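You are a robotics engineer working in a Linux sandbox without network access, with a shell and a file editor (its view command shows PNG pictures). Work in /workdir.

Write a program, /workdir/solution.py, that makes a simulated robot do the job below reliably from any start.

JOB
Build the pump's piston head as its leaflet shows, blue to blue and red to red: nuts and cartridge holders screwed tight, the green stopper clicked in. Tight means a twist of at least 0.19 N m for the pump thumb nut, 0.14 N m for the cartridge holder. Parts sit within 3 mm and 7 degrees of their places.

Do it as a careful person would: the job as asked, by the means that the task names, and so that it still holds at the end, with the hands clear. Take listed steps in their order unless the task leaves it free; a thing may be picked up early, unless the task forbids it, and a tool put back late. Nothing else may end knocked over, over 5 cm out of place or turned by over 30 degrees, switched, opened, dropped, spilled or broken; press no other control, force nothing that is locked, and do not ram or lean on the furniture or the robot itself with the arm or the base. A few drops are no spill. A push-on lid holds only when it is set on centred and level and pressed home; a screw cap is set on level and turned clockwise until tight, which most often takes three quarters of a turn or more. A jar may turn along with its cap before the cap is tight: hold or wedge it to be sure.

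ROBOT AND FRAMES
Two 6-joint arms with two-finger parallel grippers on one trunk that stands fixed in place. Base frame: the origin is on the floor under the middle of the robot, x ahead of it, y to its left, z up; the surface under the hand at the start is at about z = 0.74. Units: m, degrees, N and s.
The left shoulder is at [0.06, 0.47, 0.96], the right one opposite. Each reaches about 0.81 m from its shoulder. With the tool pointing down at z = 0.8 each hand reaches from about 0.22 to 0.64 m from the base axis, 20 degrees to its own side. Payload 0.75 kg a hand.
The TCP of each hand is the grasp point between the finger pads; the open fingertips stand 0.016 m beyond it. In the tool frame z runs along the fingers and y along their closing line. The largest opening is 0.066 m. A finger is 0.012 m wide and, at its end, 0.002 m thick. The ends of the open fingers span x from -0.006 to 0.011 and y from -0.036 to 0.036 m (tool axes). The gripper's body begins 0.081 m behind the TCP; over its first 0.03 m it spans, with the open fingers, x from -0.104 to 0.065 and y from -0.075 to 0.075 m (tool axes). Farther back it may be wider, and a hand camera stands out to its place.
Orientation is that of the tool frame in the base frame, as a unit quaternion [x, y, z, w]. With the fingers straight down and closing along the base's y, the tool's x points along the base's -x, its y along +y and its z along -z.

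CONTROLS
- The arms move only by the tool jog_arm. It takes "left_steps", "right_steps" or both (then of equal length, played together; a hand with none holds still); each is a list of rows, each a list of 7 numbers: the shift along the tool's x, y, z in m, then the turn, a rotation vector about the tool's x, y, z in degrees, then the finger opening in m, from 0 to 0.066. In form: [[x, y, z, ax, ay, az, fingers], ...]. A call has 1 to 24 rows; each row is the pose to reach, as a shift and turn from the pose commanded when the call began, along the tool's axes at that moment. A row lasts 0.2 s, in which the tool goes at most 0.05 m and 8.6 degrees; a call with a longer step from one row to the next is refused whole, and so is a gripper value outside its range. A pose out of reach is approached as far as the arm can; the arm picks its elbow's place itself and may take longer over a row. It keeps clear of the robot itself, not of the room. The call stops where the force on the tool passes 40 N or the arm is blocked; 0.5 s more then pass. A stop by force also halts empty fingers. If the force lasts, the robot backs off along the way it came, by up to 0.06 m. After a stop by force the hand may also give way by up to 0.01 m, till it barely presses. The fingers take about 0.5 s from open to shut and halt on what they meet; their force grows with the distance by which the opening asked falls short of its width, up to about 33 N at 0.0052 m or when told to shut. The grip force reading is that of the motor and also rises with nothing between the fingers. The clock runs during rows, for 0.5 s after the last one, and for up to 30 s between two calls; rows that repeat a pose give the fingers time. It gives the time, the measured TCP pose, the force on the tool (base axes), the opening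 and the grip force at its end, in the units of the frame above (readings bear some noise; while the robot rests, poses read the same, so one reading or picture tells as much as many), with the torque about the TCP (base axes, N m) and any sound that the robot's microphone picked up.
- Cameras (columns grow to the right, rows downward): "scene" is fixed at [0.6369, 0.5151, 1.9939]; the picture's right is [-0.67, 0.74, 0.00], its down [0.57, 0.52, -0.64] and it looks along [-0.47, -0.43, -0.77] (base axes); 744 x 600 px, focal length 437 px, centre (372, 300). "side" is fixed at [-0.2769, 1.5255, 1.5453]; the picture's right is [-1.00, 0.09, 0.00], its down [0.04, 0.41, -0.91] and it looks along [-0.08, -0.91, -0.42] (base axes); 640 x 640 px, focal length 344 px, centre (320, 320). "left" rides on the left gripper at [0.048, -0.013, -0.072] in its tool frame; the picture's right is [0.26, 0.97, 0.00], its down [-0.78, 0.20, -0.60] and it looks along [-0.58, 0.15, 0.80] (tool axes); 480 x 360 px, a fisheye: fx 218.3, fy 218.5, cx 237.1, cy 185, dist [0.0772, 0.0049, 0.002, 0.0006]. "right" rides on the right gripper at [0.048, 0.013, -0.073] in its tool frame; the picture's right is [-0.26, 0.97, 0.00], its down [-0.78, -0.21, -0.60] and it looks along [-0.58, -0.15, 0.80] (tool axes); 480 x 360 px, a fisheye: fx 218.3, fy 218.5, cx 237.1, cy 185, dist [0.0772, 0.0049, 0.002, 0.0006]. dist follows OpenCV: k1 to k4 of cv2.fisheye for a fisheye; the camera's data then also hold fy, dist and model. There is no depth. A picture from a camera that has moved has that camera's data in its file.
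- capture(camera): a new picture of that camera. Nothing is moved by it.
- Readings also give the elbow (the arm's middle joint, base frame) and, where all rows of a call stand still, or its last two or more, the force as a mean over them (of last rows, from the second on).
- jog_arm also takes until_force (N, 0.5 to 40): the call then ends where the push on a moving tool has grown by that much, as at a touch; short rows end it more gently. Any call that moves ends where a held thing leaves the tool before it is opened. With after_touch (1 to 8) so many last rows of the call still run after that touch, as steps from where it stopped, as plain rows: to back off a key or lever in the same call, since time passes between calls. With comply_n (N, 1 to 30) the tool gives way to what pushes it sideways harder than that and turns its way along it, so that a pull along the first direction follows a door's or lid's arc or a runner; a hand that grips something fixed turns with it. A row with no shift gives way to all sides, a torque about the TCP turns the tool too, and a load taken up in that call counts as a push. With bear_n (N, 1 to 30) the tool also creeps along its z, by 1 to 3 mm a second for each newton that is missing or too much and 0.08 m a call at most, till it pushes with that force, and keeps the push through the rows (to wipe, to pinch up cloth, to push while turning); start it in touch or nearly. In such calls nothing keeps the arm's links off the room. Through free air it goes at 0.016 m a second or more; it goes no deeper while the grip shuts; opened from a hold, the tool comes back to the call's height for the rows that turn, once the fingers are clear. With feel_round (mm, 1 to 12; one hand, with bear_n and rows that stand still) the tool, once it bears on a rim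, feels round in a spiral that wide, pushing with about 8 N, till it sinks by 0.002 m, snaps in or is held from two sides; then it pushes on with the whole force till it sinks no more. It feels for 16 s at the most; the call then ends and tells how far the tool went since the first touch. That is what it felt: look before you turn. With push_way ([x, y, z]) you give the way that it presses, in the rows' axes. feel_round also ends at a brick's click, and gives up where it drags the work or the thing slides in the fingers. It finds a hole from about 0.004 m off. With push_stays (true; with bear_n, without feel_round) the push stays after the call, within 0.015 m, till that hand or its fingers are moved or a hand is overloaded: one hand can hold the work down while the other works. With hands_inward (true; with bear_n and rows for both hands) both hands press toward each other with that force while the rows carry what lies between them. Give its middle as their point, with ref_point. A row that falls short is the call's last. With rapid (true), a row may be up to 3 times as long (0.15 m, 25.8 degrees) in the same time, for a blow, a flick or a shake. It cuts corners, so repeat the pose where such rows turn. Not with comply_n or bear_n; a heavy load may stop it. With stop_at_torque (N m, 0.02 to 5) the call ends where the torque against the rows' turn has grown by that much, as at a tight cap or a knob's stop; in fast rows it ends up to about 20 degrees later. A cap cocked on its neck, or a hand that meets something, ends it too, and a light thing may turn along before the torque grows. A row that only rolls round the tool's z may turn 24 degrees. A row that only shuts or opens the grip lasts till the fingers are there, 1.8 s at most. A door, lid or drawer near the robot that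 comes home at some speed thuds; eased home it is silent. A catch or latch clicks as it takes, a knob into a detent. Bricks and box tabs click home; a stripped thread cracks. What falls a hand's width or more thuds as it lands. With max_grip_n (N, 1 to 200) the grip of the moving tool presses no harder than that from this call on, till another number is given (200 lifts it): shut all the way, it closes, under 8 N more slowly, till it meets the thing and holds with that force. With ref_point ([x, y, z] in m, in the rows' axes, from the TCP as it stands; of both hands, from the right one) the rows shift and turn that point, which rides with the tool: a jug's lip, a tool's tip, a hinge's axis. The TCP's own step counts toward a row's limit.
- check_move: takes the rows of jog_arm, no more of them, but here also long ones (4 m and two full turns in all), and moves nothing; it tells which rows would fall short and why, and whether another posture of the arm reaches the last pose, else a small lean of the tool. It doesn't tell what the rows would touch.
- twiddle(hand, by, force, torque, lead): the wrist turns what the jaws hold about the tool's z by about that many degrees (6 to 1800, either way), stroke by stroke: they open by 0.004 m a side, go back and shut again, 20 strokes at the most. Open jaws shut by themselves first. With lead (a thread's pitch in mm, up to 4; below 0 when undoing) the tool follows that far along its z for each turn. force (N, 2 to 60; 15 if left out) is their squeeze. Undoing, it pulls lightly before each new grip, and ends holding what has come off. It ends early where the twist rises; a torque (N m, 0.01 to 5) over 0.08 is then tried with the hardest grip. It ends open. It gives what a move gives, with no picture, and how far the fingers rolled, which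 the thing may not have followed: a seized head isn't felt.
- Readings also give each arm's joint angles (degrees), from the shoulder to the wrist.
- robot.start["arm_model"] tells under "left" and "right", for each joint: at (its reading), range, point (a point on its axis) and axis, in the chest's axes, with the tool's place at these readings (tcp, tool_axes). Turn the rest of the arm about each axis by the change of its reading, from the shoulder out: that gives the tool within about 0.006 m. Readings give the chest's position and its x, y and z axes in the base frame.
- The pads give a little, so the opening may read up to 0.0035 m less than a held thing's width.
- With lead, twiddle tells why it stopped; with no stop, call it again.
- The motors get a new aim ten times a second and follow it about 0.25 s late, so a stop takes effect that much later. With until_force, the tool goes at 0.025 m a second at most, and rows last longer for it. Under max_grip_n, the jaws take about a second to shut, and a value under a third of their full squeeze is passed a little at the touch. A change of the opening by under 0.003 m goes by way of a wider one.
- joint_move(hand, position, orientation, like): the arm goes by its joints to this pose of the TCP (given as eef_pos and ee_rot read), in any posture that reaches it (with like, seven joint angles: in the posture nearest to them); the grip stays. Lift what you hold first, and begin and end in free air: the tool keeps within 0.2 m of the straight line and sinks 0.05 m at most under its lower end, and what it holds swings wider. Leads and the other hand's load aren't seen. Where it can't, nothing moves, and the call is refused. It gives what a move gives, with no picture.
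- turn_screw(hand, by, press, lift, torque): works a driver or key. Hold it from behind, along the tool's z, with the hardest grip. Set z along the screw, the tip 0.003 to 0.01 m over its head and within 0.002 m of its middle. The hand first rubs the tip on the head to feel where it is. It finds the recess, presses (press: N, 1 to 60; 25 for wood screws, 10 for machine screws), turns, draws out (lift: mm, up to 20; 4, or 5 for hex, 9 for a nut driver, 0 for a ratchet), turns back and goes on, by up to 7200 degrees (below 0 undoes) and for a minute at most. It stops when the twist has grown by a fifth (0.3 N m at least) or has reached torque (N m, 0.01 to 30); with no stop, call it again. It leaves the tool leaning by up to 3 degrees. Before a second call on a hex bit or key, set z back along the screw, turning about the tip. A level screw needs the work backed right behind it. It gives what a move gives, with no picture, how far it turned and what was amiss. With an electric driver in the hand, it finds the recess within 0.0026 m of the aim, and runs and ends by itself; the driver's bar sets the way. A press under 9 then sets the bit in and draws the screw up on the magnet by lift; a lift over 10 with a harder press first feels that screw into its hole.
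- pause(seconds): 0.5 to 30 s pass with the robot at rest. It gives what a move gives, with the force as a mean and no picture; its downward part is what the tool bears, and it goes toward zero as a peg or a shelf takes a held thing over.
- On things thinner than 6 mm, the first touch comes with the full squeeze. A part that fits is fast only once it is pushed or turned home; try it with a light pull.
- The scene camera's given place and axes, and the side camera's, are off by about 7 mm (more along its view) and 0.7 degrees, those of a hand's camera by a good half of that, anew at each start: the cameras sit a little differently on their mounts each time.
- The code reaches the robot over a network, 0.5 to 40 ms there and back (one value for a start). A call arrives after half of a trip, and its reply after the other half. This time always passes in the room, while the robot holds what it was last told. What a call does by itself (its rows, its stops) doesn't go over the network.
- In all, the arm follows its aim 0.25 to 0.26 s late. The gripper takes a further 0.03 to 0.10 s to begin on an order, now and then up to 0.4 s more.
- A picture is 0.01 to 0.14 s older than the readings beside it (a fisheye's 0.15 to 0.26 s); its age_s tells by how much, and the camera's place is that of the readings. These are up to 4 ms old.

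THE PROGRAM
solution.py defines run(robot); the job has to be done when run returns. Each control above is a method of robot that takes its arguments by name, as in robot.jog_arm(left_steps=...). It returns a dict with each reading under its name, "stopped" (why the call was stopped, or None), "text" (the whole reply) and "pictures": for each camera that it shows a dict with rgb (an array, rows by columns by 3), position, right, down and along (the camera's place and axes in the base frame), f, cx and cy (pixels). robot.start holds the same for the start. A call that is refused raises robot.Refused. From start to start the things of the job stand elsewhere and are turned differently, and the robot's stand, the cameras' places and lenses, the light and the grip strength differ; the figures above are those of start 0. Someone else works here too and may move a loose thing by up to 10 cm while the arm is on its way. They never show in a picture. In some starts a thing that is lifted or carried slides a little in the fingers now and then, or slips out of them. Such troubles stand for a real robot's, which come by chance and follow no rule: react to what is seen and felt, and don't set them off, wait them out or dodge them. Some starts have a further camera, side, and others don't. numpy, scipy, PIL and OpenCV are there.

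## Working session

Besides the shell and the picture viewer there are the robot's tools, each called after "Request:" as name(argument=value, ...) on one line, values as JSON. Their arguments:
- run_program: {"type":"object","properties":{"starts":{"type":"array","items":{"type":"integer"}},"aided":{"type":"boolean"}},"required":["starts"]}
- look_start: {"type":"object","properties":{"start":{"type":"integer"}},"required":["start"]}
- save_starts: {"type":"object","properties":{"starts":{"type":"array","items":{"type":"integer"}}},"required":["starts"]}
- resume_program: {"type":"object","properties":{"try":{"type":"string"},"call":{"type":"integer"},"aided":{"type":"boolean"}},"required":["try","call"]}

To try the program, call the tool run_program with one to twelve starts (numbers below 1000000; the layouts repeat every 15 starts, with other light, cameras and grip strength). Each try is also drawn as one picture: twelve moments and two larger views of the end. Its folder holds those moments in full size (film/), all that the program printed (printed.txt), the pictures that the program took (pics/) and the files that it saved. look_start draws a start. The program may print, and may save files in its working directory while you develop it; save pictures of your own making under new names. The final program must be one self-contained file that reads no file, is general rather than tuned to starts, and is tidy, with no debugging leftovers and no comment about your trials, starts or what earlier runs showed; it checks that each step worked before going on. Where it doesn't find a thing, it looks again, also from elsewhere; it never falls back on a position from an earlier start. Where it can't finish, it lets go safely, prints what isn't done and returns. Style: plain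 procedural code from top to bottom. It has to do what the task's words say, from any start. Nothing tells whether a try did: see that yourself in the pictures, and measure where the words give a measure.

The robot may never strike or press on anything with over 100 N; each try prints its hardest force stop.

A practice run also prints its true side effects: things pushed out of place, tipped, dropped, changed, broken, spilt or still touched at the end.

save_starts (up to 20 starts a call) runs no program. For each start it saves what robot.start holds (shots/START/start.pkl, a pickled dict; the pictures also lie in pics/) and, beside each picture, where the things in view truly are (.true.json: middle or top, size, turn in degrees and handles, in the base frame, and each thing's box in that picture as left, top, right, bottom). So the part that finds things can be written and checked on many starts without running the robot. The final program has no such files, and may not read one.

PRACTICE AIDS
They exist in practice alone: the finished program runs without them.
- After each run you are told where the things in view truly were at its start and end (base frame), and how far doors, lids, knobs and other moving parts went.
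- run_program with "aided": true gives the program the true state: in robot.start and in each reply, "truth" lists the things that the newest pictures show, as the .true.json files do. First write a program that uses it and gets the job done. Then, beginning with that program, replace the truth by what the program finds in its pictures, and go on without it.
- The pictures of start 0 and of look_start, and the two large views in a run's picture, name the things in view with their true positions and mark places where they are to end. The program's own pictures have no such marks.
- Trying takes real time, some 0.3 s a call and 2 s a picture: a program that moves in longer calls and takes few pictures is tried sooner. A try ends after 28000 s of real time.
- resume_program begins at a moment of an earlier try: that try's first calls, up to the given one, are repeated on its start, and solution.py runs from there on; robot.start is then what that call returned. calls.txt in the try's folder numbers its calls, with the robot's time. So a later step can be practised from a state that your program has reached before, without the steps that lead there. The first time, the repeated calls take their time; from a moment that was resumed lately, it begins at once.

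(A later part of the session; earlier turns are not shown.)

```bash
cd /workdir && ls runs | tail -8; ls runs/014_start23 | head -30; cut -c1-230 runs/014_start23/log.txt | head -170
```

```text
013_start13
013_start14
013_start2
013_start8
013_start9
014_start15
014_start23
014_start24
calls.txt
film
film.png
log.txt
pics
printed.txt
solution.py
state_101.pkl
state_278.pkl
state_327.pkl
state_354.pkl
state_80.pkl
stock_141.pkl
stock_179.pkl
stock_219.pkl
stock_257.pkl
stock_42.pkl
stock_474.pkl
stock_512.pkl
stock_613.pkl
stock_651.pkl
stock_730.pkl
stock_768.pkl
stock_80.pkl
v001_see_piston.jpg
v002_hold_piston.jpg
v003_hold_piston.jpg
v004_seat_piston.jpg
v005_see_piston.jpg
v006_hold_piston.jpg
  43.1 STOCK missing ['stopper'] pump head 0.72 [  35 -225    1   -1    0]; wash housing 0.81 [ 46 248   0   0   0]; inlet cartridge 0.64 [ -35 -263    0    0    0]; outlet cartridge 0.53 [ -14 -296    0    0    0]; thumb nut 0.88
  43.1 STOCK missing ['stopper'] pump head 0.72 [  35 -225    1   -1    0]; wash housing 0.81 [ 46 248   0   0   0]; inlet cartridge 0.64 [ -35 -263    0    0    0]; outlet cartridge 0.53 [ -14 -296    0    0    0]; thumb nut 0.88
 114.5 STOCK missing ['stopper'] pump head 0.73 [  35 -225    1   -1    0]; wash housing 0.74 [ 46 248   1   0   0]; inlet cartridge 0.54 [ -35 -264   -1    0    0]; outlet cartridge 0.57 [ -14 -297   -1    0    0]; thumb nut 0.86
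 114.5 STOCK missing [] pump head 0.73 [  35 -225    1   -1    0]; wash housing 0.74 [ 46 248   1   0   0]; stopper 0.45 [ -60 -262   12   -7   56]; inlet cartridge 0.54 [ -35 -264   -1    0    0]; outlet cartridge 0.57 [ -14 -297
 114.5 STATE 80
 114.5 FIT piston 0.03
 114.5 TAKE piston left cost 1.00 direct True from [-64.91 300.22   0.16   0.1    0.01] lean 20 q [-31.  20. 118.  27.  30. -63.] to [-0. 25.]
 150.9   see v1 cam 0.81/231 fits 0.79/0.72 moved [-0.57 -0.53 -0.01  0.32  0.12  0.01]
 152.5    glide [-0.4   0.72  0.82 -0.18  0.01 -0.06] F [-0.5 -0.1  2.6] w 22.1
 153.6    steer [-1.39  0.98 -0.81  0.07  0.37  0.13] F [-3.8  2.2  2.5] w 22.1
 154.6    steer [-0.23 -0.51 -0.89 -0.29  0.08 -0.03] F [-3.3  0.6  2.9] w 22.1
 155.9    gripped 33 N [ 1.08 -0.09 -0.02 -0.22 -0.28  0.07] F [ 0.8 -0.4  2.5] w 6.7
 162.2   hold v2 cam 0.69/363 fits 0.76/0.74 0.76/0.74 0.76/0.74 moved [ 0.01 -1.19  0.1  -0.31  0.04 -0.01] camjump [-3.24 -0.41 -2.11] at [-4.29 23.25 65.82 -0.19 -0.06]
 163.7    glide [ 0.69 -0.24  0.41 -0.1  -0.25 -0.14] F [-9.7  8.4  0.9] w 6.7
 163.7   hold v3 cam 0.69/356 fits 0.73/0.68 0.74/0.69 0.74/0.69 moved [ 0.07 -0.04 -0.06  0.19  0.02 -0.  ] camjump [-0.57 -0.08 -0.46] at [ 0.41 24.55 57.29 -0.22 -0.24]
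 164.7    steer [ 0.29 -0.27 -0.33  0.37 -0.01 -0.06] F [-5.   4.4  1.5] w 6.7
 165.6    press [-0.62 24.98 46.78  0.19 -0.57] F [-1.8  1.   2.2] w 6.7
 166.6    press [-0.1  25.09 44.89  0.19 -0.59] F [ 2.8 -3.6  2.4] w 6.7
 167.7    sink 8 [-0.12 25.12 37.32  0.08 -0.62] F [ 3.1 -3.6  2.8] w 6.7
 169.0    sink 10 [ 0.1  24.97 28.   -0.01 -0.61] F [ 3.2 -3.4  2. ] w 6.7
 169.0   WORKED piston calls 4 reached 21.40 of 21.40 q [-40.  54.  47. -17.  64.  48.]
 172.3   SEATED piston v4 cam 0.72/365 fits 0.75/0.71 0.69/0.65 [-0.09  0.12 -1.09  0.59  0.42  0.  ]
 172.3 STATE 101
 172.3 FIT piston -0.03
 172.3 PRINT Trying again, as no hand can get the piston to its place.
 218.3 STOCK missing ['stopper'] pump head 0.72 [  35 -224    1    0    0]; wash housing 0.80 [ 46 248   0   0   0]; inlet cartridge 0.68 [ -35 -263    0    0    0]; outlet cartridge 0.51 [ -14 -296    0    0    0]; thumb nut 0.88
 218.3 STOCK missing ['stopper'] pump head 0.72 [  35 -224    1    0    0]; wash housing 0.80 [ 46 248   0   0   0]; inlet cartridge 0.68 [ -35 -263    0    0    0]; outlet cartridge 0.51 [ -14 -296    0    0    0]; thumb nut 0.88
 290.4 STOCK missing ['stopper'] pump head 0.73 [  35 -225    1   -1    0]; wash housing 0.75 [ 46 248   1   0   0]; inlet cartridge 0.60 [ -35 -264   -1    0    0]; outlet cartridge 0.54 [ -14 -297   -1    0    0]; thumb nut 0.85
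 290.4 STOCK missing ['stopper'] pump head 0.73 [  35 -225    1   -1    0]; wash housing 0.75 [ 46 248   1   0   0]; inlet cartridge 0.60 [ -35 -264   -1    0    0]; outlet cartridge 0.54 [ -14 -297   -1    0    0]; thumb nut 0.85
 290.4 PRINT Trying again, as no hand can get the piston to its place.
 365.2 STOCK missing ['stopper'] pump head 0.72 [  35 -224    1    0    0]; wash housing 0.81 [ 46 248   0   0   0]; inlet cartridge 0.67 [ -35 -263    0    0    0]; outlet cartridge 0.60 [ -14 -296    0    0    0]; thumb nut 0.86
 365.2 STOCK missing ['stopper'] pump head 0.72 [  35 -224    1    0    0]; wash housing 0.81 [ 46 248   0   0   0]; inlet cartridge 0.67 [ -35 -263    0    0    0]; outlet cartridge 0.60 [ -14 -296    0    0    0]; thumb nut 0.86
 434.4 STOCK missing ['stopper'] pump head 0.73 [  35 -225    1   -1    0]; wash housing 0.74 [ 46 248   1   0   0]; inlet cartridge 0.61 [ -35 -264   -1    0    0]; outlet cartridge 0.57 [ -14 -297   -1    0    0]; thumb nut 0.84
 434.4 STOCK missing ['stopper'] pump head 0.73 [  35 -225    1   -1    0]; wash housing 0.74 [ 46 248   1   0   0]; inlet cartridge 0.61 [ -35 -264   -1    0    0]; outlet cartridge 0.57 [ -14 -297   -1    0    0]; thumb nut 0.84
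 434.4 TAKE piston left cost 1.07 direct True from [-64.95 250.01   0.     0.05   0.03] lean 25 q [-39.  23. 114.  38.  31. -80.] to [  0. -25.]
 471.3   see v5 cam 0.82/269 fits 0.79/0.75 moved [-0.32 -0.37 -0.08  0.14  0.02 -0.  ]
 472.9    glide [-0.59 -0.76 -1.28 -0.    0.28 -0.39] F [-0.7 -1.3  3.6] w 21.7
 473.8    steer [ 0.21  0.96 -1.27  0.3   0.12  0.13] F [-3.5  3.   3.2] w 21.7
 474.7    steer [-0.64  0.31 -1.9   0.25  0.42 -0.19] F [-3.7  3.4  2.1] w 21.7
 476.1    gripped 33 N [ 0.15 -0.56 -1.19 -0.04  0.29 -0.18] F [-3.9  3.   3.9] w 6.7
 481.4   hold v6 cam 0.80/478 fits 0.70/0.64 0.70/0.64 0.70/0.64 moved [ 0.39  0.    0.6  -0.37 -0.94  0.11] camjump [-0.13 -0.41 -0.47] at [ -0.13 -25.18  69.67  -1.06   0.18]
 483.0    glide [ 0.49 -0.08 -0.85  0.06  0.12  0.02] F [-13.9  14.3  -1.6] w 6.7
 483.0   hold v7 cam 0.78/464 fits 0.74/0.68 0.73/0.68 0.74/0.68 moved [-0.01 -0.12  0.04  0.01  0.22 -0.05] camjump [ 0.23 -0.37 -0.01] at [  0.6  -25.52  56.58  -0.02  -0.01]
 484.0    steer [-0.06 -0.04 -0.59  0.17  0.39 -0.01] F [-9.1  9.4 -0.4] w 6.7
 484.9    press [ -0.24 -24.7   46.93   0.64  -0.29] F [ 2.2 -1.7  2.2] w 6.7
 485.9    press [ -0.   -25.16  45.11   0.59  -0.23] F [ 3.  -2.8  2.1] w 6.7
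 487.0    sink 7 [ -0.12 -24.93  38.2    0.66  -0.21] F [ 2.8 -3.3  3.3] w 6.7
 488.1    sink 10 [ -0.03 -24.47  29.39   0.66  -0.25] F [ 2.6 -2.7  3.2] w 6.7
 488.1   WORKED piston calls 4 reached 20.01 of 21.40 q [-47.  57.  43.  -4.  55.   2.]
 491.3   SEATED piston v8 cam 0.83/495 fits 0.66/0.62 0.62/0.56 [-0.41  0.14 -0.4   0.16  0.32  0.  ]
 491.3 STATE 278
 491.3 FIT guide bush 0.03
 491.3 TAKE guide bush left cost 1.68 direct True from [-124.59  -32.05   -0.68    0.01    0.  ] lean 20 q [-57.  50.  71.  -1.  39.   3.] to [-0. 25.]
 494.4   see v9 cam 0.67/223 fits 0.83/0.76 moved [-0.24  0.18 -0.41  0.03  0.03  0.01]
 495.9    glide [-0.4   1.91 -1.71  0.44  0.22 -0.26] F [-1.2  3.3  3. ] w 37.8
 496.9    steer [ 0.52  0.48  0.08 -0.11  0.13  0.39] F [-0.8  1.6  2.1] w 37.8
 498.2    gripped 33 N [ 0.11 -0.13  0.74 -0.44  0.51  0.46] F [-4.6  6.   3.5] w 22.5
 501.6   hold v10 cam 0.72/366 fits 0.78/0.75 0.79/0.77 0.80/0.77 moved [ 1.38 -2.77 -1.37 -1.95 -0.45 -0.01] camjump [-0.48  0.25 -0.37] at [  0.91  22.32 113.63  -0.53   1.86]
 503.1    glide [ 0.39  0.56  0.54  0.05 -0.16 -0.03] F [-9.4  8.5 -1.4] w 22.5
 503.1   hold v11 cam 0.70/350 fits 0.79/0.77 0.79/0.77 0.80/0.78 moved [ 0.15 -0.36 -0.29 -0.28 -0.05 -0.  ] camjump [ 0.01 -0.39  0.05] at [  0.58  24.82 104.3   -0.29   0.28]
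 504.1    steer [ 0.19 -0.01  1.99 -0.15 -0.02  0.12] F [ 0.  -0.1  1.8] w 22.5
 505.0    steer [ 0.42 -0.23  1.67 -0.18 -0.07  0.13] F [-0.9  1.3  2.4] w 22.5
 505.9    steer [-1.43  0.5  -2.15  0.13  0.43 -0.28] F [-8.5  8.  -0.5] w 22.5
 506.9    steer [ 0.77 -0.62 -1.63 -0.19 -0.1  -0.16] F [ 2.7 -2.7  2.7] w 22.5
 507.8    steer [ 0.17  1.33 -4.03  0.31  0.23  0.3 ] F [ 3.7 -4.5  2. ] w 22.5
 508.7    press [ 0.47 25.69 92.55  0.12 -0.25] F [-0.4  1.6  2.8] w 22.5
 509.6    press [ 0.26 25.24 92.54  0.17 -0.14] F [-9.4  8.2  2.6] w 22.5
 510.6    press [ 0.37 25.14 92.55  0.14 -0.13] F [-8.9  8.1  3.3] w 22.5
 511.5    press [ 1.01 24.5  92.35  0.07 -0.05] F [-14.1  11.5   2.3] w 22.5
 512.4    press [ 0.65 24.74 92.25  0.18 -0.15] F [-4.3  4.3  4.4] w 22.5
 513.3    press [ 0.99 23.84 92.54  0.25  0.02] F [ 1.  -0.4  5.4] w 22.5
 514.2    press [ 1.01 24.91 92.43  0.44 -0.39] F [-12.6  11.4   4. ] w 22.5
 515.2    press [ 0.09 23.86 92.55  0.67 -0.18] F [ 6.6 -4.   7.8] w 22.5
 516.1    press [ 1.39 23.69 92.74  0.31 -0.13] F [-0.6 -0.6  5.6] w 22.5
 517.0    press [-0.08 25.67 91.74  0.66 -0.7 ] F [-4.3  4.2  5.9] w 22.3
 517.9    press [-0.7  24.7  91.94  0.98 -0.3 ] F [-8.5  9.9  5.2] w 22.3
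 517.9   WORKED guide bush calls 11 reached 4.06 of 18.00 q [-41.  52.  46. -13.  67.  35.]
 519.2   hold v12 cam 0.70/349 fits 0.72/0.69 0.82/0.79 0.82/0.79 moved [ 0.22 -0.51  0.11 -4.07 -1.8   0.21] camjump [-0.    0.32 -1.26] at [  0.78  24.54 112.29  -0.92   3.48]
 521.2   hold v13 cam 0.71/390 fits 0.78/0.75 0.79/0.75 0.79/0.75 moved [ 0.   -0.08 -0.09 -0.09 -0.1   0.  ] camjump [0.11 0.26 0.41] at [ -0.87  25.92 116.58  -0.35   0.01]
 522.8    glide [-1.54  0.72 -2.8   0.19  0.26 -0.18] F [-5.1  4.8  1.4] w 22.3
 522.8   hold v14 cam 0.71/390 fits 0.80/0.77 0.80/0.77 0.80/0.77 moved [ 0.07  0.01  0.01 -0.04 -0.16  0.03] camjump [ 0.12 -0.19  0.4 ] at [ -1.39  25.56 101.59  -0.     0.08]
 523.8    steer [-0.18  0.32 -3.4  -0.06 -0.06 -0.05] F [ 6.3 -4.4  2.5] w 22.3
 524.8    press [-0.9  25.36 92.38  0.13  0.02] F [-10.    8.1   1.5] w 22.3
 525.9    sink 7 [-0.12 24.9  86.5   0.02  0.28] F [ 3.6 -3.7  2.9] w 21.5
 527.0    sink 9 [ 0.92 23.63 85.78 -0.3   0.6 ] F [-1.4  2.5  7.8] w 21.5
 528.0    press [ 0.74 25.33 85.38 -0.27  0.17] F [-11.6  11.2   2.7] w 21.5
 528.9    press [ 1.94 23.99 85.18 -0.29  0.44] F [ 8.8 -7.8  8.7] w 21.3
 529.9    press [ 0.34 25.01 84.89  0.11  0.08] F [-2.   1.8  5. ] w 21.1
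 530.8    press [ 1.39 23.68 84.39  0.06  0.35] F [ 5.9 -4.2  7.2] w 21.1
 531.7    press [ 0.96 24.96 84.31  0.08 -0.02] F [-12.6  11.    4.7] w 21.1
 532.6    press [-0.01 25.37 84.38  0.58 -0.06] F [-8.9  9.1  3.4] w 21.1
 533.6    press [ 1.03 24.16 84.08  0.55  0.16] F [-15.   13.5   2.6] w 21.1
 534.5    press [ 1.33 25.38 83.38  0.47 -0.12] F [ 13.4 -12.2  11. ] w 21.1
 535.4    press [ 0.11 25.29 83.37  1.16  0.18] F [ 3.6 -2.3  4.9] w 21.1
 535.4   WORKED guide bush calls 12 reached 12.63 of 18.00 q [-43.  56.  39.  -8.  72.  16.]
 538.8   SEATED guide bush v15 cam 0.68/372 fits 0.73/0.64 0.72/0.64 0.37/0.26 0.40/0.17 0.38/0.16 0.37/0.13 0.17/0.04 0.30/0.00 0.25/0.00 [ 0.1  -0.14 -1.19 -0.33 -0.99  0.  ]
 538.8 STATE 327
 538.8 FIT guide bush -0.03
 538.8 TAKE guide bush right cost 1.85 direct True from [ -35.16 -131.87   -0.57    0.02    0.01] lean 20 q [ 44.  41.  90. -20.  34.  48.] to [  0. -25.]
 547.3   see v16 cam 0.77/281 fits 0.75/0.73 moved [ 0.   -0.03 -0.42  0.04  0.13 -0.  ]
 548.9    glide [ 1.62  1.96  1.7   0.36 -0.38 -0.04] F [-1.3 -0.8  3. ] w 37.9
 549.8    steer [-1.11  0.3  -1.07 -0.13  0.35 -0.08] F [-6.4 -5.4  3. ] w 37.9
 550.7    steer [-0.53  0.49 -2.26 -0.15  0.37 -0.1 ] F [-5.3 -5.5  3. ] w 37.9
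 552.0    gripped 33 N [ 0.81 -0.37 -0.85 -0.48 -0.13 -0.06] F [-4.9 -4.9  1.4] w 22.2
 557.4   hold v17 cam 0.74/327 fits 0.46/0.43 0.80/0.77 0.79/0.76 moved [ 1.64  3.53 -0.75 -0.69 -0.01 -0.03] camjump [-1.27  0.04 -0.28] at [ -0.07 -21.35 115.18  -0.25   0.47]
 558.8    glide [-0.54 -0.2  -1.33 -0.24  0.17  0.16] F [13.6 13.  -1.3] w 22.1
 558.8   hold v18 cam 0.75/338 fits 0.78/0.75 0.78/0.75 0.78/0.75 moved [ 0.03  0.04 -0.08 -0.09 -0.09 -0.03] camjump [ 0.07  0.35 -0.38] at [ -0.46 -24.83 102.19   0.02   0.36]
 559.8    steer [ 0.99 -0.21 -2.21 -0.57 -0.2  -0.04] F [-10.3  -8.3   0.2] w 22.1
 560.7    steer [-0.31  0.76 -3.12 -0.44  0.08 -0.02] F [-2.5 -0.9  2. ] w 22.1
 561.6    steer [-0.06 -0.13 -4.35 -0.73 -0.01  0.03] F [-6.6 -5.8  1. ] w 22.1
 562.5    press [ -0.44 -25.11  92.86   0.2    0.68] F [-7.5 -6.   3.8] w 22.1
 563.5    press [ -0.04 -24.7   92.89   0.18   0.52] F [-4.6 -3.8  5. ] w 22.1
 564.4    press [  0.4  -24.86  92.89  -0.05   0.63] F [-11.  -9.   4.] w 22.1
 565.3    press [  1.31 -24.48  92.79  -0.32   0.78] F [-10.2 -10.1   4.5] w 22.1
 566.2    press [  0.3  -23.88  92.88  -0.04   0.73] F [-9.6 -7.   3.4] w 22.1
 567.2    press [  0.28 -24.36  92.87   0.19   1.08] F [-11.2  -9.1   3.8] w 22.1
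 568.1    press [  0.61 -24.03  86.53   0.58   1.25] F [-11.4  -9.6  -1.5] w 22.1
 569.2    sink 9 [  1.13 -23.23  76.44   0.52   1.17] F [1.4 0.7 2.8] w 22.1
 569.2   WORKED guide bush calls 8 reached 19.56 of 18.00 q [ 41.  53.  48.  13.  64. -36.]
 572.4   SEATED guide bush v19 cam 0.76/340 fits 0.72/0.70 0.71/0.68 0.34/0.17 0.36/0.12 0.34/0.10 0.20/0.00 0.17/0.00 0.21/0.00 0.17/0.00 [-0.08  0.42 -1.58  0.71  0.34  0.  ]
 572.4 STATE 354
 572.4 FIT wash seal 0.03
 572.4 TAKE wash seal left cost 3.56 direct True from [-153.86  388.61   -6.19    0.02    0.01] lean 20 q [ -30.   22.  131.   35.   36. -130.] to [-0. 25.]
 580.6   see v20 cam 0.94/79 fits 0.71/0.69 moved [-0.04  1.69 -3.26 -2.36 -0.72 -0.26]
 582.2    glide [ 0.62  0.38 -0.25  0.23  0.28  0.1 ] F [ 2.  -1.6  4.2] w 34.2
 583.1    steer [0.04 0.7  0.42 0.32 0.29 0.14] F [-4.4  2.2  8.3] w 34.3
 584.5    gripped 33 N [-2.37  1.73  0.85  0.46  1.    0.01] F [-9.9  2.8 17.8] w 18.9
 592.7   hold v21 cam 0.73/373 fits 0.73/0.70 0.75/0.72 0.74/0.71 moved [ 1.2  -1.82 -0.12 -5.01 -0.39 -0.3 ] camjump [ 0.08 -0.1   0.33] at [  0.12  22.91 116.79  -0.33   4.95]
 593.9   hold v22 cam 0.68/353 fits 0.74/0.72 0.76/0.74 0.76/0.74 moved [ 0.19 -0.26 -0.3  -0.33 -0.14 -0.01] camjump [0.11 0.   0.17] at [  0.01  25.69 115.94  -0.23   0.2 ]
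 595.3    glide [-0.83  0.75 -0.45  0.14 -0.18 -0.21] F [ 2.8 -1.   4.1] w 18.7
 595.3   hold v23 cam 0.69/351 fits 0.73/0.70 0.75/0.72 0.75/0.72 moved [ 0.11 -0.28 -0.26 -0.24 -0.27  0.01] camjump [ 0.3  -0.13  0.28] at [ -0.41  25.36 103.57  -0.5    0.13]
 596.4    steer [-1.44  0.8  -3.96  0.31 -0.   -0.01] F [-13.4  13.9  -0.7] w 18.7
 597.3    steer [ 1.28 -0.24 -4.04 -0.   -0.63  0.05] F [-2.3  2.9  2.6] w 18.7
 598.2    steer [-1.83  1.19 -7.94  0.46  0.13  0.  ] F [-13.3  12.1   0.4] w 18.7
 599.1    steer [ 0.38 -0.65 -7.56 -0.04 -0.42 -0.01] F [ 2.4 -3.2  3.1] w 18.7
 600.0    steer [ 0.65 -0.43 -8.26 -0.01 -0.42  0.  ] F [ 7.2 -6.2  6.7] w 18.7
 601.0    press [ 0.33 25.02 90.73 -0.28 -0.09] F [-2.3  0.9  5.9] w 18.7
 601.9    press [ 0.43 25.02 90.74 -0.29 -0.08] F [-1.2  1.5  6.8] w 18.7
 602.8    press [ 1.08 24.36 90.75 -0.44  0.06] F [-1.  -0.2  5.4] w 18.7
 603.7    press [-0.15 24.85 90.64 -0.15 -0.1 ] F [-10.9   9.6   4.4] w 18.7
 604.6    press [ 1.34 23.22 91.03 -0.41  0.26] F [ 1.  -0.1  6.7] w 18.7
 605.6    press [ 1.33 24.92 90.64 -0.58 -0.34] F [-8.7  8.1  6.7] w 18.7
 606.5    press [-0.19 24.56 90.8   0.01 -0.17] F [-5.   5.2  4.9] w 18.7
 607.4    press [ 1.69 23.27 90.82 -0.52  0.06] F [ 0.  -0.9  6. ] w 18.7
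 608.3    press [ 0.09 25.43 90.56 -0.4  -0.78] F [-9.1  8.2  3.9] w 18.7
 609.3    press [ 1.08 23.34 90.69 -0.41 -0.37] F [ 2.5 -2.7  5.8] w 18.7
 609.3   WORKED wash seal calls 10 reached 5.31 of 16.00 q [-44.  54.  43.  -6.  68.  26.]
 610.6   hold v24 cam 0.73/369 fits 0.76/0.74 0.76/0.74 0.77/0.74 moved [ 0.08 -0.02  0.01 -0.07 -0.06  0.  ] camjump [ 0.07 -0.23 -0.93] at [  1.74  22.41 115.34  -0.31  -0.34]
 611.8   hold v25 cam 0.69/355 fits 0.75/0.73 0.76/0.74 0.75/0.73 moved [ 0.05 -0.04 -0.07 -0.15 -0.19  0.01] camjump [0.1  0.09 0.24] at [  2.48  25.18 117.09  -0.38   0.14]
 613.4    glide [-0.18  0.08 -2.14  0.04  0.17 -0.32] F [ 1.6 -1.4  3.1] w 18.7
 613.4   hold v26 cam 0.67/343 fits 0.78/0.71 0.78/0.71 0.78/0.71 moved [ 0.07 -0.09 -0.09 -0.22 -0.16  0.01] camjump [0.08 0.08 0.46] at [ -0.05  25.06 102.23  -0.02   0.19]
 614.4    steer [-0.67  0.51 -2.83  0.08  0.35 -0.08] F [-7.9  7.4  0.9] w 18.7
 615.4    steer [ 0.11 -0.39 -3.75 -0.1   0.16 -0.07] F [-2.   1.7  2.9] w 18.7
 616.3    press [-0.54 26.27 90.44  0.55 -0.46] F [-13.1  12.7   1.2] w 18.7
 617.4    sink 8 [ 2.36 23.16 90.28 -0.17  0.33] F [ 6.4 -5.7 14.2] w 18.7
 618.3    press [ 0.76 24.46 90.19  0.37 -0.18] F [-13.6  12.3   3.8] w 18.7
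 619.2    press [ 0.87 24.35 90.14  0.35 -0.23] F [-7.6  5.7  5.1] w 18.7
 620.3    press [ 0.2  24.61 89.99  0.77 -0.47] F [0.7 1.9 7. ] w 18.7
 621.2    press [ 1.51 22.91 90.47  0.54 -0.03] F [ 5.7 -2.9  8.4] w 18.7
 622.1    press [ 1.7  25.32 90.07  0.44 -0.67] F [-9.5  8.9  6.2] w 18.7
 623.0    press [-0.58 25.02 90.01  1.32 -0.68] F [-13.4  12.7   3.7] w 18.7
 624.0    press [ 1.79 23.52 89.81  0.8  -0.45] F [-13.6  12.9   4.2] w 18.7
 625.0    press [ 0.47 25.18 89.98  1.19 -0.9 ] F [-7.9  6.9  5.1] w 18.7
 625.9    press [ 0.63 22.67 90.25  1.32 -0.23] F [ 3.  -3.   6.4] w 18.7
 625.9   WORKED wash seal calls 11 reached 5.75 of 16.00 q [-43.  56.  38.  -7.  72.  26.]
 627.2   hold v27 cam 0.70/355 fits 0.71/0.69 0.71/0.69 0.70/0.68 moved [ 0.02 -0.04 -0.01 -0.25 -0.15  0.01] camjump [ 0.13  0.22 -0.66] at [ -2.03  26.17 118.73   1.08  -0.1 ]
 628.4   hold v28 cam 0.71/371 fits 0.68/0.63 0.69/0.64 0.70/0.64 moved [ 0.02  0.07  0.04  0.11  0.34 -0.03] camjump [ 0.06  0.22 -0.19] at [ -0.45  26.31 117.59   0.37  -0.26]
 630.0    glide [-0.9   1.9  -4.7   0.46  0.32  0.03] F [-4.1  4.3  1. ] w 18.7
 630.0   hold v29 cam 0.69/367 fits 0.71/0.69 0.71/0.69 0.71/0.69 moved [-0.02 -0.07 -0.06 -0.08 -0.03 -0.01] camjump [ 0.02 -0.28  0.14] at [-0.93 26.6  99.36  0.25 -0.38]
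 631.0    steer [-0.42  0.03 -6.61  0.19  0.36  0.09] F [ 5.9 -5.7  2.4] w 18.7
```

```bash
cd /workdir && cut -c1-200 runs/014_start23/log.txt | tail -n +171 | grep -v "press\|STOCK" | head -60; echo; cut -c1-200 runs/014_start24/log.txt | grep -v "glide\|steer" | head -120
```

```text
 633.1    sink 8 [ 2.2  22.63 90.55 -0.27  0.2 ] F [ 5.9 -6.3 13.3] w 18.7
 641.4   WORKED wash seal calls 11 reached 5.69 of 16.00 q [-44.  55.  40.  -5.  70.  20.]
 642.7   hold v30 cam 0.73/385 fits 0.70/0.64 0.69/0.64 0.70/0.64 moved [ 0.    0.02  0.03 -0.34 -0.14 -0.01] camjump [ 0.17 -0.06 -0.12] at [ -0.23  23.58 116.77   0.7    0.3 ]
 642.7 PRINT Trying again, as the wash seal does not go in.
 646.5   hold v31 cam 0.78/262 fits 0.71/0.64 0.73/0.66 0.73/0.66 moved [-0.14  0.09  0.06  0.77  1.3   0.  ] camjump [-0.06 -0.24 -0.2 ] at [-156.34  128.81   20.41    1.41   -0.72]
 648.1    glide [ 0.16 -0.73 -1.75  0.14  0.07  0.02] F [ 2.1 -2.   3.2] w 18.7
 648.1   hold v32 cam 0.76/238 fits 0.72/0.58 0.73/0.59 0.74/0.59 moved [-0.17  0.05  0.13  0.25  0.5  -0.01] camjump [-0.89  0.47 -0.19] at [-156.91  129.8     6.19    0.7    -0.3 ]
 649.1    steer [-0.71 -0.19 -1.69  0.44  0.71 -0.24] F [-3.   2.8  3.5] w 18.7
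 650.0    steer [ 0.44  1.1  -2.94  0.62  0.57  0.28] F [-3.6  5.7  2.4] w 18.7
 650.9    steer [-0.35  1.45 -4.77  0.71  0.81  0.42] F [-2.2  3.9  3.3] w 18.7
 652.1    steer [-0.04  0.18 -6.25  0.54  0.76 -0.05] F [-3.4  3.5  3. ] w 18.7
 656.1   see v33 cam 0.77/301 fits 0.75/0.73 moved [-4.85  2.17 -0.26  0.06  0.13  0.  ]
 767.6 TAKE wash seal left cost 3.18 direct True from [-160.42  131.78   -0.32    0.02    0.01] lean 15 q [-53.  30. 110.  13.  26. -34.] to [-0. 25.]
 805.0   see v34 cam 0.77/346 fits 0.74/0.71 moved [-0.52  0.25 -0.17  0.01  0.14  0.  ]
 806.6    glide [-1.17  0.67 -1.21  0.27  0.16  0.06] F [-0.1  0.2  3.1] w 33.8
 807.5    steer [ 0.2  -0.04  0.68  0.04 -0.15  0.01] F [-0.6  2.4  3.9] w 33.8
 808.8    gripped 33 N [-0.19 -0.11  0.22  0.04  0.03  0.04] F [-3.5  3.4  2.8] w 18.6
 813.1   hold v35 cam 0.70/376 fits 0.66/0.64 0.68/0.65 0.69/0.66 moved [ 2.27 -3.05 -1.91 -2.4  -1.83  0.09] camjump [-0.23  0.06  0.17] at [  3.86  23.01 113.11  -1.99   2.24]
 814.5    glide [ 1.18 -0.38  1.19  0.08 -0.07 -0.16] F [-16.   13.9  -2.3] w 18.6
 814.5   hold v36 cam 0.67/356 fits 0.67/0.65 0.70/0.68 0.70/0.67 moved [ 0.25 -0.45 -0.51 -0.27  0.06 -0.02] camjump [-0.26  0.44  0.68] at [  1.16  24.61 105.36  -0.02   0.22]
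 815.6    steer [-0.66  0.15 -1.52  0.34  0.8  -0.13] F [-16.1  14.9  -1.1] w 18.6
 816.5    steer [ 0.98 -1.12 -5.22  0.16  0.65  0.11] F [ 6.8 -5.7  2.6] w 18.6
 817.4    steer [ 0.04  1.19 -8.05  0.92  1.02  0.04] F [-15.4  14.3  -0.5] w 18.6
 818.3    steer [ 0.49 -1.05 -7.95  0.47  1.1   0.06] F [-2.   1.7  2.5] w 18.6
 819.2    steer [ 0.02 -0.21 -8.09  0.82  1.32 -0.01] F [-10.1   8.6   0.8] w 18.6
 828.7   WORKED wash seal calls 10 reached 4.71 of 16.00 q [-43.  64.  22.  -7.  84.  20.]
 829.8    unlocated 0.29 154.44
 829.8   hold v37 cam 0.29/154 fits 0.72/0.69 0.72/0.70 0.72/0.70 moved [ 0.16 -0.27 -0.39 -0.68 -0.3   0.02] camjump [-0. -0.  0.] at [-12.17  34.93 117.72   2.    -0.95]
 831.3   hold v38 cam 0.71/390 fits 0.66/0.59 0.71/0.64 0.71/0.64 moved [ 0.12 -0.21 -0.19 -0.27 -0.1  -0.01] camjump [-0.42  0.8   0.46] at [  1.34  23.72 119.74  -0.71   0.5 ]
 832.9    glide [ 0.38  0.18 -2.6   0.28 -0.14 -0.08] F [ 4.7 -3.8  3.1] w 18.6
 832.9   hold v39 cam 0.68/357 fits 0.64/0.52 0.69/0.53 0.69/0.54 moved [ 0.2  -0.07 -0.13 -0.02  0.17 -0.  ] camjump [-0.03  0.27  0.32] at [  0.57  25.42 101.58  -0.08  -0.16]
 833.9    steer [ 1.04  0.08 -1.07  0.24  0.11  0.34] F [-14.   14.5  -1.2] w 18.6
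 834.8    steer [ 0.15 -0.19 -1.81  0.4   0.45 -0.09] F [ 3.9 -4.2  2.4] w 18.6
 837.8    sink 8 [ 2.18 23.76 90.59  0.21 -0.06] F [ 9.7 -9.3 14.7] w 18.4
 846.1   WORKED wash seal calls 12 reached 5.31 of 16.00 q [-44.  59.  31.  -5.  79.  10.]
 847.2   hold v40 cam 0.77/375 fits 0.64/0.59 0.68/0.63 0.68/0.63 moved [ 0.07 -0.13 -0.03 -1.17 -0.51  0.  ] camjump [ 0.17 -0.33 -0.01] at [ -7.41  30.86 116.6    0.92   1.2 ]
 847.2 PRINT Trying again, as the wash seal sits awkwardly in the fingers.
 851.0   hold v41 cam 0.82/259 fits 0.65/0.61 0.71/0.67 0.72/0.67 moved [-0.01 -0.05 -0.05 -0.08  0.16 -0.02] camjump [-0.55 -0.5  -0.35] at [-156.41  129.59   19.94    0.14    0.19]
 852.6    glide [-0.43 -0.08  0.98 -0.21  0.01 -0.23] F [ 2.4 -1.   3.5] w 18.4
 852.6   hold v42 cam 0.77/189 fits 0.66/0.63 0.72/0.69 0.72/0.70 moved [-0.   -0.03 -0.01 -0.09  0.14 -0.02] camjump [-0.38  0.43  0.09] at [-156.83  130.27    9.07    0.05    0.29]
 853.6    steer [ 0.2   2.23 -0.55  0.21 -0.12  0.2 ] F [-4.4  5.4  2.2] w 18.4
 854.5    steer [ 0.67  0.13 -0.5  -0.41 -0.13  0.27] F [-1.7  2.7  3.1] w 18.4
 855.5    steer [ 0.27 -0.36 -0.64 -0.5   0.01 -0.28] F [ 1.1 -1.8  2.7] w 18.4
 859.5   see v43 cam 0.83/334 fits 0.30/0.14 moved [0. 0. 0. 0. 0. 0.]
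 859.5 PRINT Trying again, as the wash seal is not where it was expected.
 972.7 TAKE wash seal left cost 3.21 direct True from [-159.18  134.21   -0.35    0.01    0.  ] lean 15 q [-54.  31. 109.  18.  29. -48.] to [-0. 25.]
1010.2   see v44 cam 0.75/304 fits 0.62/0.60 moved [-0.4   0.5  -0.13 -0.04  0.14  0.  ]
1011.8    glide [-1.99  1.45 -1.61  0.45  0.41 -0.27] F [-4.2  6.3  4.2] w 33.4
1012.7    steer [-0.3   0.62 -0.12  0.18  0.05  0.16] F [-3.   2.9  2.8] w 33.4
1014.0    gripped 33 N [ 0.79 -0.66  0.89 -0.12 -0.32  0.14] F [-1.  -0.2  2.6] w 18.7
1018.3   hold v45 cam 0.70/384 fits 0.65/0.63 0.72/0.70 0.73/0.70 moved [ 2.53 -3.91 -1.78 -2.85 -0.38 -0.17] camjump [-0.17 -0.08  0.05] at [  2.88  22.04 114.06  -0.42   2.97]
1019.8    glide [ 0.39  0.11  0.12  0.35 -0.21 -0.3 ] F [-13.5  13.9  -2.2] w 18.7
1019.8   hold v46 cam 0.70/366 fits 0.71/0.67 0.73/0.70 0.73/0.69 moved [ 0.22 -0.37 -0.45 -0.24  0.12 -0.03] camjump [-0.05 -0.08  0.09] at [  0.57  24.7  103.76  -0.07  -0.04]
1020.9    steer [ 0.38 -0.21  0.44  0.15  0.2  -0.  ] F [-0.5  0.6  2.7] w 18.7
1022.9    sink 8 [-0.37 24.9  90.74  0.47 -0.27] F [-14.   13.1   6.1] w 18.7
1031.3   WORKED wash seal calls 11 reached 5.24 of 16.00 q [-44.  58.  34.  -5.  76.  20.]
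1032.4   hold v47 cam 0.68/361 fits 0.73/0.71 0.76/0.74 0.76/0.74 moved [ 0.15 -0.22 -0.08 -1.89 -0.84 -0.  ] camjump [0.4  0.01 0.48] at [ -4.73  27.69 119.38   0.33   1.6 ]
1032.4 PRINT Trying again, as the wash seal sits awkwardly in the fingers.
1036.3   hold v48 cam 0.83/275 fits 0.72/0.69 0.77/0.73 0.77/0.73 moved [ 0.14 -0.19 -0.26 -0.47 -0.27 -0.02] camjump [ 0.63 -0.24  0.54] at [-155.34  131.07   23.11   -0.32    0.45]
1037.9    glide [ 0.42 -0.35  0.39  0.01 -0.35 -0.01] F [-4.2  6.   3.9] w 18.7

  43.9 STOCK missing [] pump head 0.73 [  35 -225    0    0    0]; wash housing 0.80 [ 16 151   0   0   0]; stopper 0.55 [-229 -139   -6    0    0]; inlet cartridge 0.48 [-241  -53   -6    0    0]; ou
  43.9 STATE 42
  43.9 FIT piston 0.03
  43.9 TAKE piston left cost 2.24 direct True from [-65.15 250.07   0.04  -0.03  -0.01] lean 35 q [ -49.   30.  107.   52.   43. -108.] to [-0. 25.]
  62.6   see v1 cam 0.88/266 fits 0.75/0.56 moved [-0.09 -0.32  0.04 -0.08  0.06  0.  ]
  66.5    gripped 28 N [ 0.09  0.08  0.63 -0.05  0.18 -0.1 ] F [-0.8 -0.1  5.4] w 6.6
  71.5   hold v2 cam 0.77/416 fits 0.69/0.44 0.71/0.47 0.72/0.48 moved [ 1.17 -0.09  0.65 -0.06 -2.09  0.12] camjump [-1.48 -1.23  1.21] at [-1.74 22.52 69.5  -1.77  0.11]
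  73.1   hold v3 cam 0.75/422 fits 0.79/0.51 0.80/0.52 0.79/0.52 moved [ 0.73 -0.15 -0.11 -0.25 -1.02 -0.02] camjump [ 0.04 -0.36 -0.16] at [ 0.56 25.97 56.4  -0.87  0.21]
  78.8    press [-0.88 24.99 45.36 -0.5   0.34] F [-3.4  3.9  1.4] w 6.6
  80.0    sink 7 [-1.13 25.42 39.08 -0.51  0.36] F [ 2.7 -3.6  2.7] w 6.6
  81.1    sink 9 [-1.69 25.71 31.5  -0.61  0.42] F [ 3.7 -5.1  4. ] w 6.6
  82.2    sink 6 [-1.4  25.23 29.25 -0.81  0.42] F [ 2.9 -4.7  5.8] w 6.6
  82.2   WORKED piston calls 4 reached 20.15 of 21.40 q [-54.  57.  44.  24.  57. -54.]
  86.0   SEATED piston v4 cam 0.78/412 fits 0.70/0.48 0.54/0.38 [-0.36 -0.09 -0.13 -0.02  0.17  0.  ]
  86.0 STATE 66
  86.0 FIT piston -0.03
  86.0 TAKE piston left cost 2.03 direct True from [-65.04 299.95   0.11  -0.02   0.02] lean 40 q [ -48.   35.  100.   46.   62. -126.] to [  0. -25.]
  90.0   see v5 cam 0.91/190 fits 0.72/0.62 moved [ 0.35  0.85 -0.36  0.14 -0.12 -0.04]
  95.7    gripped 27 N [-0.87 -0.05 -2.33 -0.13  0.42  0.18] F [-1.9  1.4  3.2] w 6.6
 102.0   hold v6 cam 0.80/507 fits 0.77/0.70 0.79/0.72 0.79/0.72 moved [-1.04  1.26  0.2  -0.15 -0.74  0.11] camjump [-1.56 -0.81 -0.72] at [ -4.3  -23.98  65.4   -0.54  -0.38]
 103.5   hold v7 cam 0.80/515 fits 0.72/0.64 0.78/0.68 0.78/0.68 moved [-0.33  0.17  0.37 -0.09 -0.1   0.  ] camjump [ 0.06 -0.51  0.01] at [ -0.71 -24.85  56.48  -0.1    0.07]
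 109.2    press [ -0.14 -24.57  45.22  -0.06   0.17] F [-7.7 10.1  0.9] w 6.6
 110.3    sink 7 [ -0.13 -24.63  38.98  -0.2    0.36] F [ 3.6 -3.6  3.4] w 6.6
 111.5    sink 9 [ -0.33 -24.38  30.98  -0.21   0.33] F [ 3.1 -5.   2.9] w 6.6
 112.6    sink 6 [ -0.02 -24.48  28.22  -0.24   0.35] F [-4.7  4.9  5.7] w 6.6
 112.6   WORKED piston calls 4 reached 21.18 of 21.40 q [-52.  57.  48.  11.  38. -20.]
 116.6   SEATED piston v8 cam 0.80/487 fits 0.72/0.68 0.58/0.57 [-0.17 -0.   -0.12 -0.11 -0.49  0.  ]
 116.6 STATE 91
 116.6 FIT guide bush 0.03
 116.6 TAKE guide bush right cost 1.54 direct True from [-180.42    8.21   -0.41    0.02   -0.  ] lean 15 q [59. 38. 94. -4. 33. 13.] to [-0. 25.]
 127.7   see v9 cam 0.65/212 fits 0.68/0.66 moved [ 0.36  0.94 -0.72  0.04 -0.22  0.03]
 131.6    gripped 27 N [ 0.17 -0.22 -0.46 -0.26 -0.32  0.14] F [-1.5 -3.3  3.5] w 21.3
 135.4   hold v10 cam 0.82/378 fits 0.69/0.63 0.70/0.66 0.70/0.66 moved [ 1.85  1.04 -0.39  1.61 -1.42  0.01] camjump [-0.2  -0.28 -0.54] at [  0.14  24.46 112.71  -1.45  -1.43]
 136.9   hold v11 cam 0.82/380 fits 0.70/0.66 0.71/0.68 0.71/0.68 moved [ 0.14  0.14 -0.09  0.22 -0.28 -0.01] camjump [ 0.03  0.03 -0.14] at [ -0.51  24.34 101.68  -0.14  -0.13]
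 138.9    press [-0.81 24.16 92.73  0.16  0.02] F [-3.5 -4.   4. ] w 21.3
 139.8    press [-0.15 25.12 92.54 -0.03 -0.19] F [-10.5 -10.3   3.1] w 21.3
 140.7    press [ 0.25 25.57 92.54 -0.02 -0.27] F [-14.1 -15.6   2.4] w 21.3
 141.7    press [ 1.33 25.19 92.95 -0.23 -0.09] F [-14.  -15.7   3. ] w 21.3
 142.6    press [-0.85 25.49 92.75  0.31 -0.  ] F [-14.1 -15.1   2.4] w 21.3
 143.5    press [-0.12 24.9  92.58  0.16  0.16] F [2.  2.7 7.3] w 21.3
 144.5    press [ 1.27 26.68 92.65 -0.03 -0.27] F [5.8 7.2 7.5] w 21.3
 145.4    press [-0.16 26.12 92.56  0.3  -0.08] F [-3.2 -2.1  7.2] w 21.3
 146.3    press [ 0.39 24.25 92.48  0.16  0.38] F [-9.6 -8.7  5. ] w 21.3
 147.2    press [-0.53 26.33 92.79  0.5  -0.16] F [-13.5 -13.2   4.5] w 21.3
 148.2    press [ 0.13 24.52 92.38  0.41  0.27] F [-2.7 -3.9  8.2] w 21.3
 148.2   WORKED guide bush calls 11 reached 3.62 of 18.00 q [45. 56. 38.  1. 73. -5.]
 149.3   hold v12 cam 0.84/394 fits 0.65/0.62 0.70/0.67 0.71/0.68 moved [ 0.01 -0.09 -0.02 -0.11  0.41  0.03] camjump [0.06 0.24 0.04] at [ -1.59  21.9  117.35   0.59   0.45]
 150.6   hold v13 cam 0.83/385 fits 0.70/0.63 0.71/0.67 0.71/0.67 moved [ 0.01  0.09 -0.06 -0.03 -0.35 -0.03] camjump [-0.22 -0.42  0.23] at [ -0.57  24.23 111.96  -0.27   0.32]
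 152.0   hold v14 cam 0.80/378 fits 0.69/0.65 0.71/0.68 0.71/0.68 moved [ 0.04  0.08 -0.08  0.04  0.    0.01] camjump [-0.56  0.06  0.63] at [  0.1   23.31 101.43   0.29   0.33]
 157.7    press [ 1.42 25.71 92.69  0.35 -0.31] F [10.3 10.2 11. ] w 21.3
 158.7    press [-0.54 25.47 92.9   0.79 -0.21] F [-5.9 -6.5  4.9] w 21.3
 159.6    press [ 0.81 26.03 92.78  0.46 -0.38] F [-11.9 -12.1   2.5] w 21.3
 160.5    press [-0.68 25.64 92.81  0.92 -0.32] F [-12.9 -13.2   3.5] w 21.3
 161.4    press [ 0.3  24.52 92.61  0.69 -0.  ] F [-2.6 -2.2  6.5] w 21.3
 162.4    press [ 0.77 26.06 92.73  0.77 -0.33] F [-6.4 -6.3  4.4] w 21.3
 163.3    press [ 0.36 26.3  92.64  1.03 -0.48] F [5.2 5.1 8.1] w 21.3
 164.2    press [-0.47 23.49 92.76  1.13  0.45] F [-14.2 -14.3   2. ] w 21.3
 165.2    press [ 1.54 26.97 92.73  0.86 -0.65] F [11.5 10.6 11.7] w 21.3
 166.2    press [-0.02 23.8  92.87  1.29  0.22] F [4.6 6.5 9.8] w 21.3
 166.2   WORKED guide bush calls 10 reached 3.13 of 18.00 q [45. 57. 36.  2. 74. -5.]
 167.3   hold v15 cam 0.82/388 fits 0.68/0.62 0.71/0.67 0.71/0.67 moved [-0.03 -0.18  0.15  0.02  0.02 -0.  ] camjump [ 0.03  0.1  -0.04] at [ -3.9   18.97 116.19   1.39   0.45]
 168.6   hold v16 cam 0.82/390 fits 0.69/0.64 0.72/0.67 0.72/0.67 moved [ 0.05  0.13 -0.08  0.02 -0.17 -0.01] camjump [-0.12 -0.34 -0.34] at [ -0.78  24.33 114.79  -0.04  -0.08]
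 170.1   hold v17 cam 0.82/381 fits 0.71/0.64 0.71/0.61 0.71/0.62 moved [ 0.08  0.11 -0.08  0.24 -0.1   0.01] camjump [ 0.18 -0.16  0.03] at [-1.56 22.94 98.21  0.17  0.19]
 172.0    press [-0.31 24.65 93.25 -0.18 -0.16] F [3.9 2.8 2.6] w 21.3
 173.0    press [ 0.43 25.2  92.45 -0.32 -0.3 ] F [2.5 3.4 5.8] w 21.3
 173.9    press [ 0.07 24.84 92.36 -0.22 -0.2 ] F [-8.  -7.8  3.7] w 21.3
 174.8    press [ 0.44 24.97 92.36 -0.34 -0.19] F [-8.1 -6.6  5.1] w 21.3
 175.7    press [-0.35 25.97 92.57 -0.11 -0.48] F [-13.7 -14.1   3.3] w 21.3
 176.7    press [ 0.17 23.74 92.68 -0.21  0.13] F [-11.9 -11.1   3.1] w 21.3
 177.6    press [ 0.19 25.57 92.58 -0.14 -0.35] F [-3.4 -3.7  4.3] w 21.3
 178.5    press [-0.94 24.94 92.52  0.25 -0.23] F [-4.2 -4.3  5.5] w 21.3
 179.5    press [ 0.93 23.93 92.63 -0.19  0.14] F [-10.   -9.5   4.9] w 21.3
 180.4    press [ 0.59 28.44 92.52 -0.05 -0.99] F [5.  6.3 6.6] w 21.3
 181.3    press [-0.4  24.37 89.95  0.32 -0.01] F [-9.  -8.3  0. ] w 21.3
 182.7    sink 8 [ 0.35 24.87 80.27  0.08 -0.13] F [-6.8 -6.1 -0.8] w 21.3
 183.8    sink 5 [ 1.05 25.25 73.33 -0.19 -0.28] F [11.4 11.6  5. ] w 21.3
 183.8   WORKED guide bush calls 13 reached 22.67 of 18.00 q [45. 57. 41.  1. 69. -5.]
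 187.0   SEATED guide bush v18 cam 0.82/380 fits 0.70/0.60 0.69/0.58 0.44/0.40 0.41/0.17 0.39/0.13 0.34/0.09 [ 0.52  0.24 -0.13 -1.12 -0.49 -0.  ]
 187.0 STATE 159
 187.0 FIT guide bush -0.03
 187.0 TAKE guide bush right cost 1.21 direct True from [ -86.9  -120.47   -0.55    0.02    0.01] lean 10 q [ 39.  35. 100.   3.  36. -13.] to [  0. -25.]
 190.6   see v19 cam 0.76/394 fits 0.73/0.68 moved [-0.17 -0.55 -0.39 -0.07 -0.02  0.02]
 194.5    gripped 26 N [ 0.23 -0.15  0.44 -0.07 -0.33 -0.13] F [-3.1 -3.5  5.7] w 22.9
 198.4   hold v20 cam 0.72/324 fits 0.76/0.74 0.77/0.75 0.78/0.75 moved [ 1.84  2.72 -1.98  2.98 -1.61 -0.02] camjump [-0.63  0.8   0.48] at [ -0.38 -21.63 112.8   -1.43  -3.07]
 199.8   hold v21 cam 0.71/326 fits 0.79/0.77 0.79/0.76 0.79/0.76 moved [ 0.08  0.04 -0.08  0.02 -0.21 -0.02] camjump [-0.36 -0.07 -0.22] at [ -0.71 -25.75 102.46  -0.4    0.12]
 202.8    press [ -0.13 -24.9   92.45  -0.21   0.17] F [0.7 1.5 2.4] w 22.9
 203.9    sink 7 [  0.1  -24.93  84.98  -0.42   0.01] F [4.5 4.8 3.9] w 22.9
 205.0    sink 10 [  0.96 -24.26  78.99  -0.72  -0.22] F [4.1 3.4 5.5] w 22.9
 205.0   WORKED guide bush calls 3 reached 17.01 of 18.00 q [ 41.  52.  48.   3.  72. -24.]
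 208.2   SEATED guide bush v22 cam 0.73/346 fits 0.73/0.71 0.72/0.60 0.66/0.55 0.42/0.23 0.38/0.18 0.36/0.14 0.24/0.06 0.25/0.04 [ 0.46  0.18 -0.54  0.2  -0.51 -0.  ]
 208.2 STATE 178
 208.2 FIT wash seal 0.03
 208.2 TAKE wash seal left cost 4.58 direct True from [  0.42 271.02  -0.13   0.01  -0.  ] lean 30 q [-38.  38. 100.  48.  30. -88.] to [-0. 25.]
 217.0   see v23 cam 0.95/200 fits 0.16/0.02 moved [0. 0. 0. 0. 0. 0.]
 217.0    gripped 0 N [-0.08 -2.59 37.68 -0.32  0.08 -0.18] F [-5.1  3.7  3. ] w 43.8
 217.0 PRINT Trying again, as the wash seal is not where it was expected.
 264.4 STOCK missing [] pump head 0.72 [  35 -224    0    0    0]; wash housing 0.81 [ 16 151   0   0   0]; stopper 0.58 [-229 -139   -6    0    0]; inlet cartridge 0.48 [-241  -53   -6    0    0]; ou
 264.4 TAKE wash seal left cost 4.14 direct True from [ 62.48 204.6   -0.04   0.02   0.  ] lean 30 q [-28.  47.  81. -25.  26.  42.] to [-0. 25.]
 282.4   see v24 cam 0.74/111 fits 0.69/0.03 moved [0. 0. 0. 0. 0. 0.]
 282.4    gripped 0 N [-2.63  2.03 35.46 -0.29  0.3  -0.16] F [-8.4  5.9  2.9] w 43.8
 282.4 PRINT Trying again, as the wash seal is not where it was expected.
 328.8 STOCK missing [] pump head 0.73 [  35 -224    0    0    0]; wash housing 0.80 [ 16 151   0   0   0]; stopper 0.55 [-229 -139   -6    0    0]; inlet cartridge 0.50 [-241  -53   -6    0    0]; ou
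 328.8 TAKE wash seal left cost 4.19 direct True from [ 62.51 204.76  -0.05   0.01   0.  ] lean 30 q [-28.  47.  81. -25.  26.  42.] to [-0. 25.]
 346.4   see v25 cam 0.74/105 fits 0.72/0.04 moved [0. 0. 0. 0. 0. 0.]
 346.4    gripped 0 N [ 0.33  0.68 34.65  0.14  0.05  0.11] F [-9.   5.1  2.5] w 43.8
 346.4 PRINT Trying again, as the wash seal is not where it was expected.
 392.6 STOCK missing [] pump head 0.73 [  35 -224    0    0    0]; wash housing 0.81 [ 16 151   0   0   0]; stopper 0.60 [-229 -139   -7    0    0]; inlet cartridge 0.46 [-241  -53   -6    0    0]; ou
 392.6 TAKE wash seal left cost 4.17 direct True from [ 62.33 204.71  -0.01   0.01   0.  ] lean 30 q [-28.  47.  81. -25.  26.  42.] to [-0. 25.]
 409.7   see v26 cam 0.71/105 fits 0.71/0.05 moved [0. 0. 0. 0. 0. 0.]
 409.7    gripped 0 N [ 0.21  1.8  35.02 -0.02  0.   -0.12] F [-8.4  4.6  2. ] w 43.8
 409.7 PRINT Trying again, as the wash seal is not where it was expected.
 456.1 STOCK missing [] pump head 0.72 [  35 -224    0    0    0]; wash housing 0.79 [ 16 151   1   0   0]; stopper 0.57 [-229 -139   -7    0    0]; inlet cartridge 0.48 [-241  -53   -6    0    0]; ou
 456.1 TAKE wash seal left cost 4.27 direct True from [ 62.66 204.63  -0.06   0.02  -0.  ] lean 30 q [-28.  47.  81. -25.  27.  42.] to [-0. 25.]
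 473.2   see v27 cam 0.72/105 fits 0.64/0.08 moved [0. 0. 0. 0. 0. 0.]
 473.2    gripped 0 N [-0.48 -1.37 35.28 -0.05 -0.15  0.06] F [-7.7  4.9  2.8] w 43.8
 473.2 PRINT Trying again, as the wash seal is not where it was expected.
 519.6 STOCK missing [] pump head 0.73 [  35 -224    0    0    0]; wash housing 0.81 [ 16 151   1   0   0]; stopper 0.58 [-229 -139   -6    0    0]; inlet cartridge 0.44 [-241  -53   -6    0    0]; ou
 519.6 TAKE wash seal left cost 4.20 direct True from [ 62.36 204.81  -0.01   0.02   0.  ] lean 30 q [-28.  47.  81. -25.  26.  42.] to [-0. 25.]
 537.0   see v28 cam 0.73/106 fits 0.67/0.05 moved [0. 0. 0. 0. 0. 0.]
 537.0    gripped 0 N [ 1.38  2.12 35.12 -0.01  0.    0.2 ] F [-9.7  4.7  3.7] w 43.8
```

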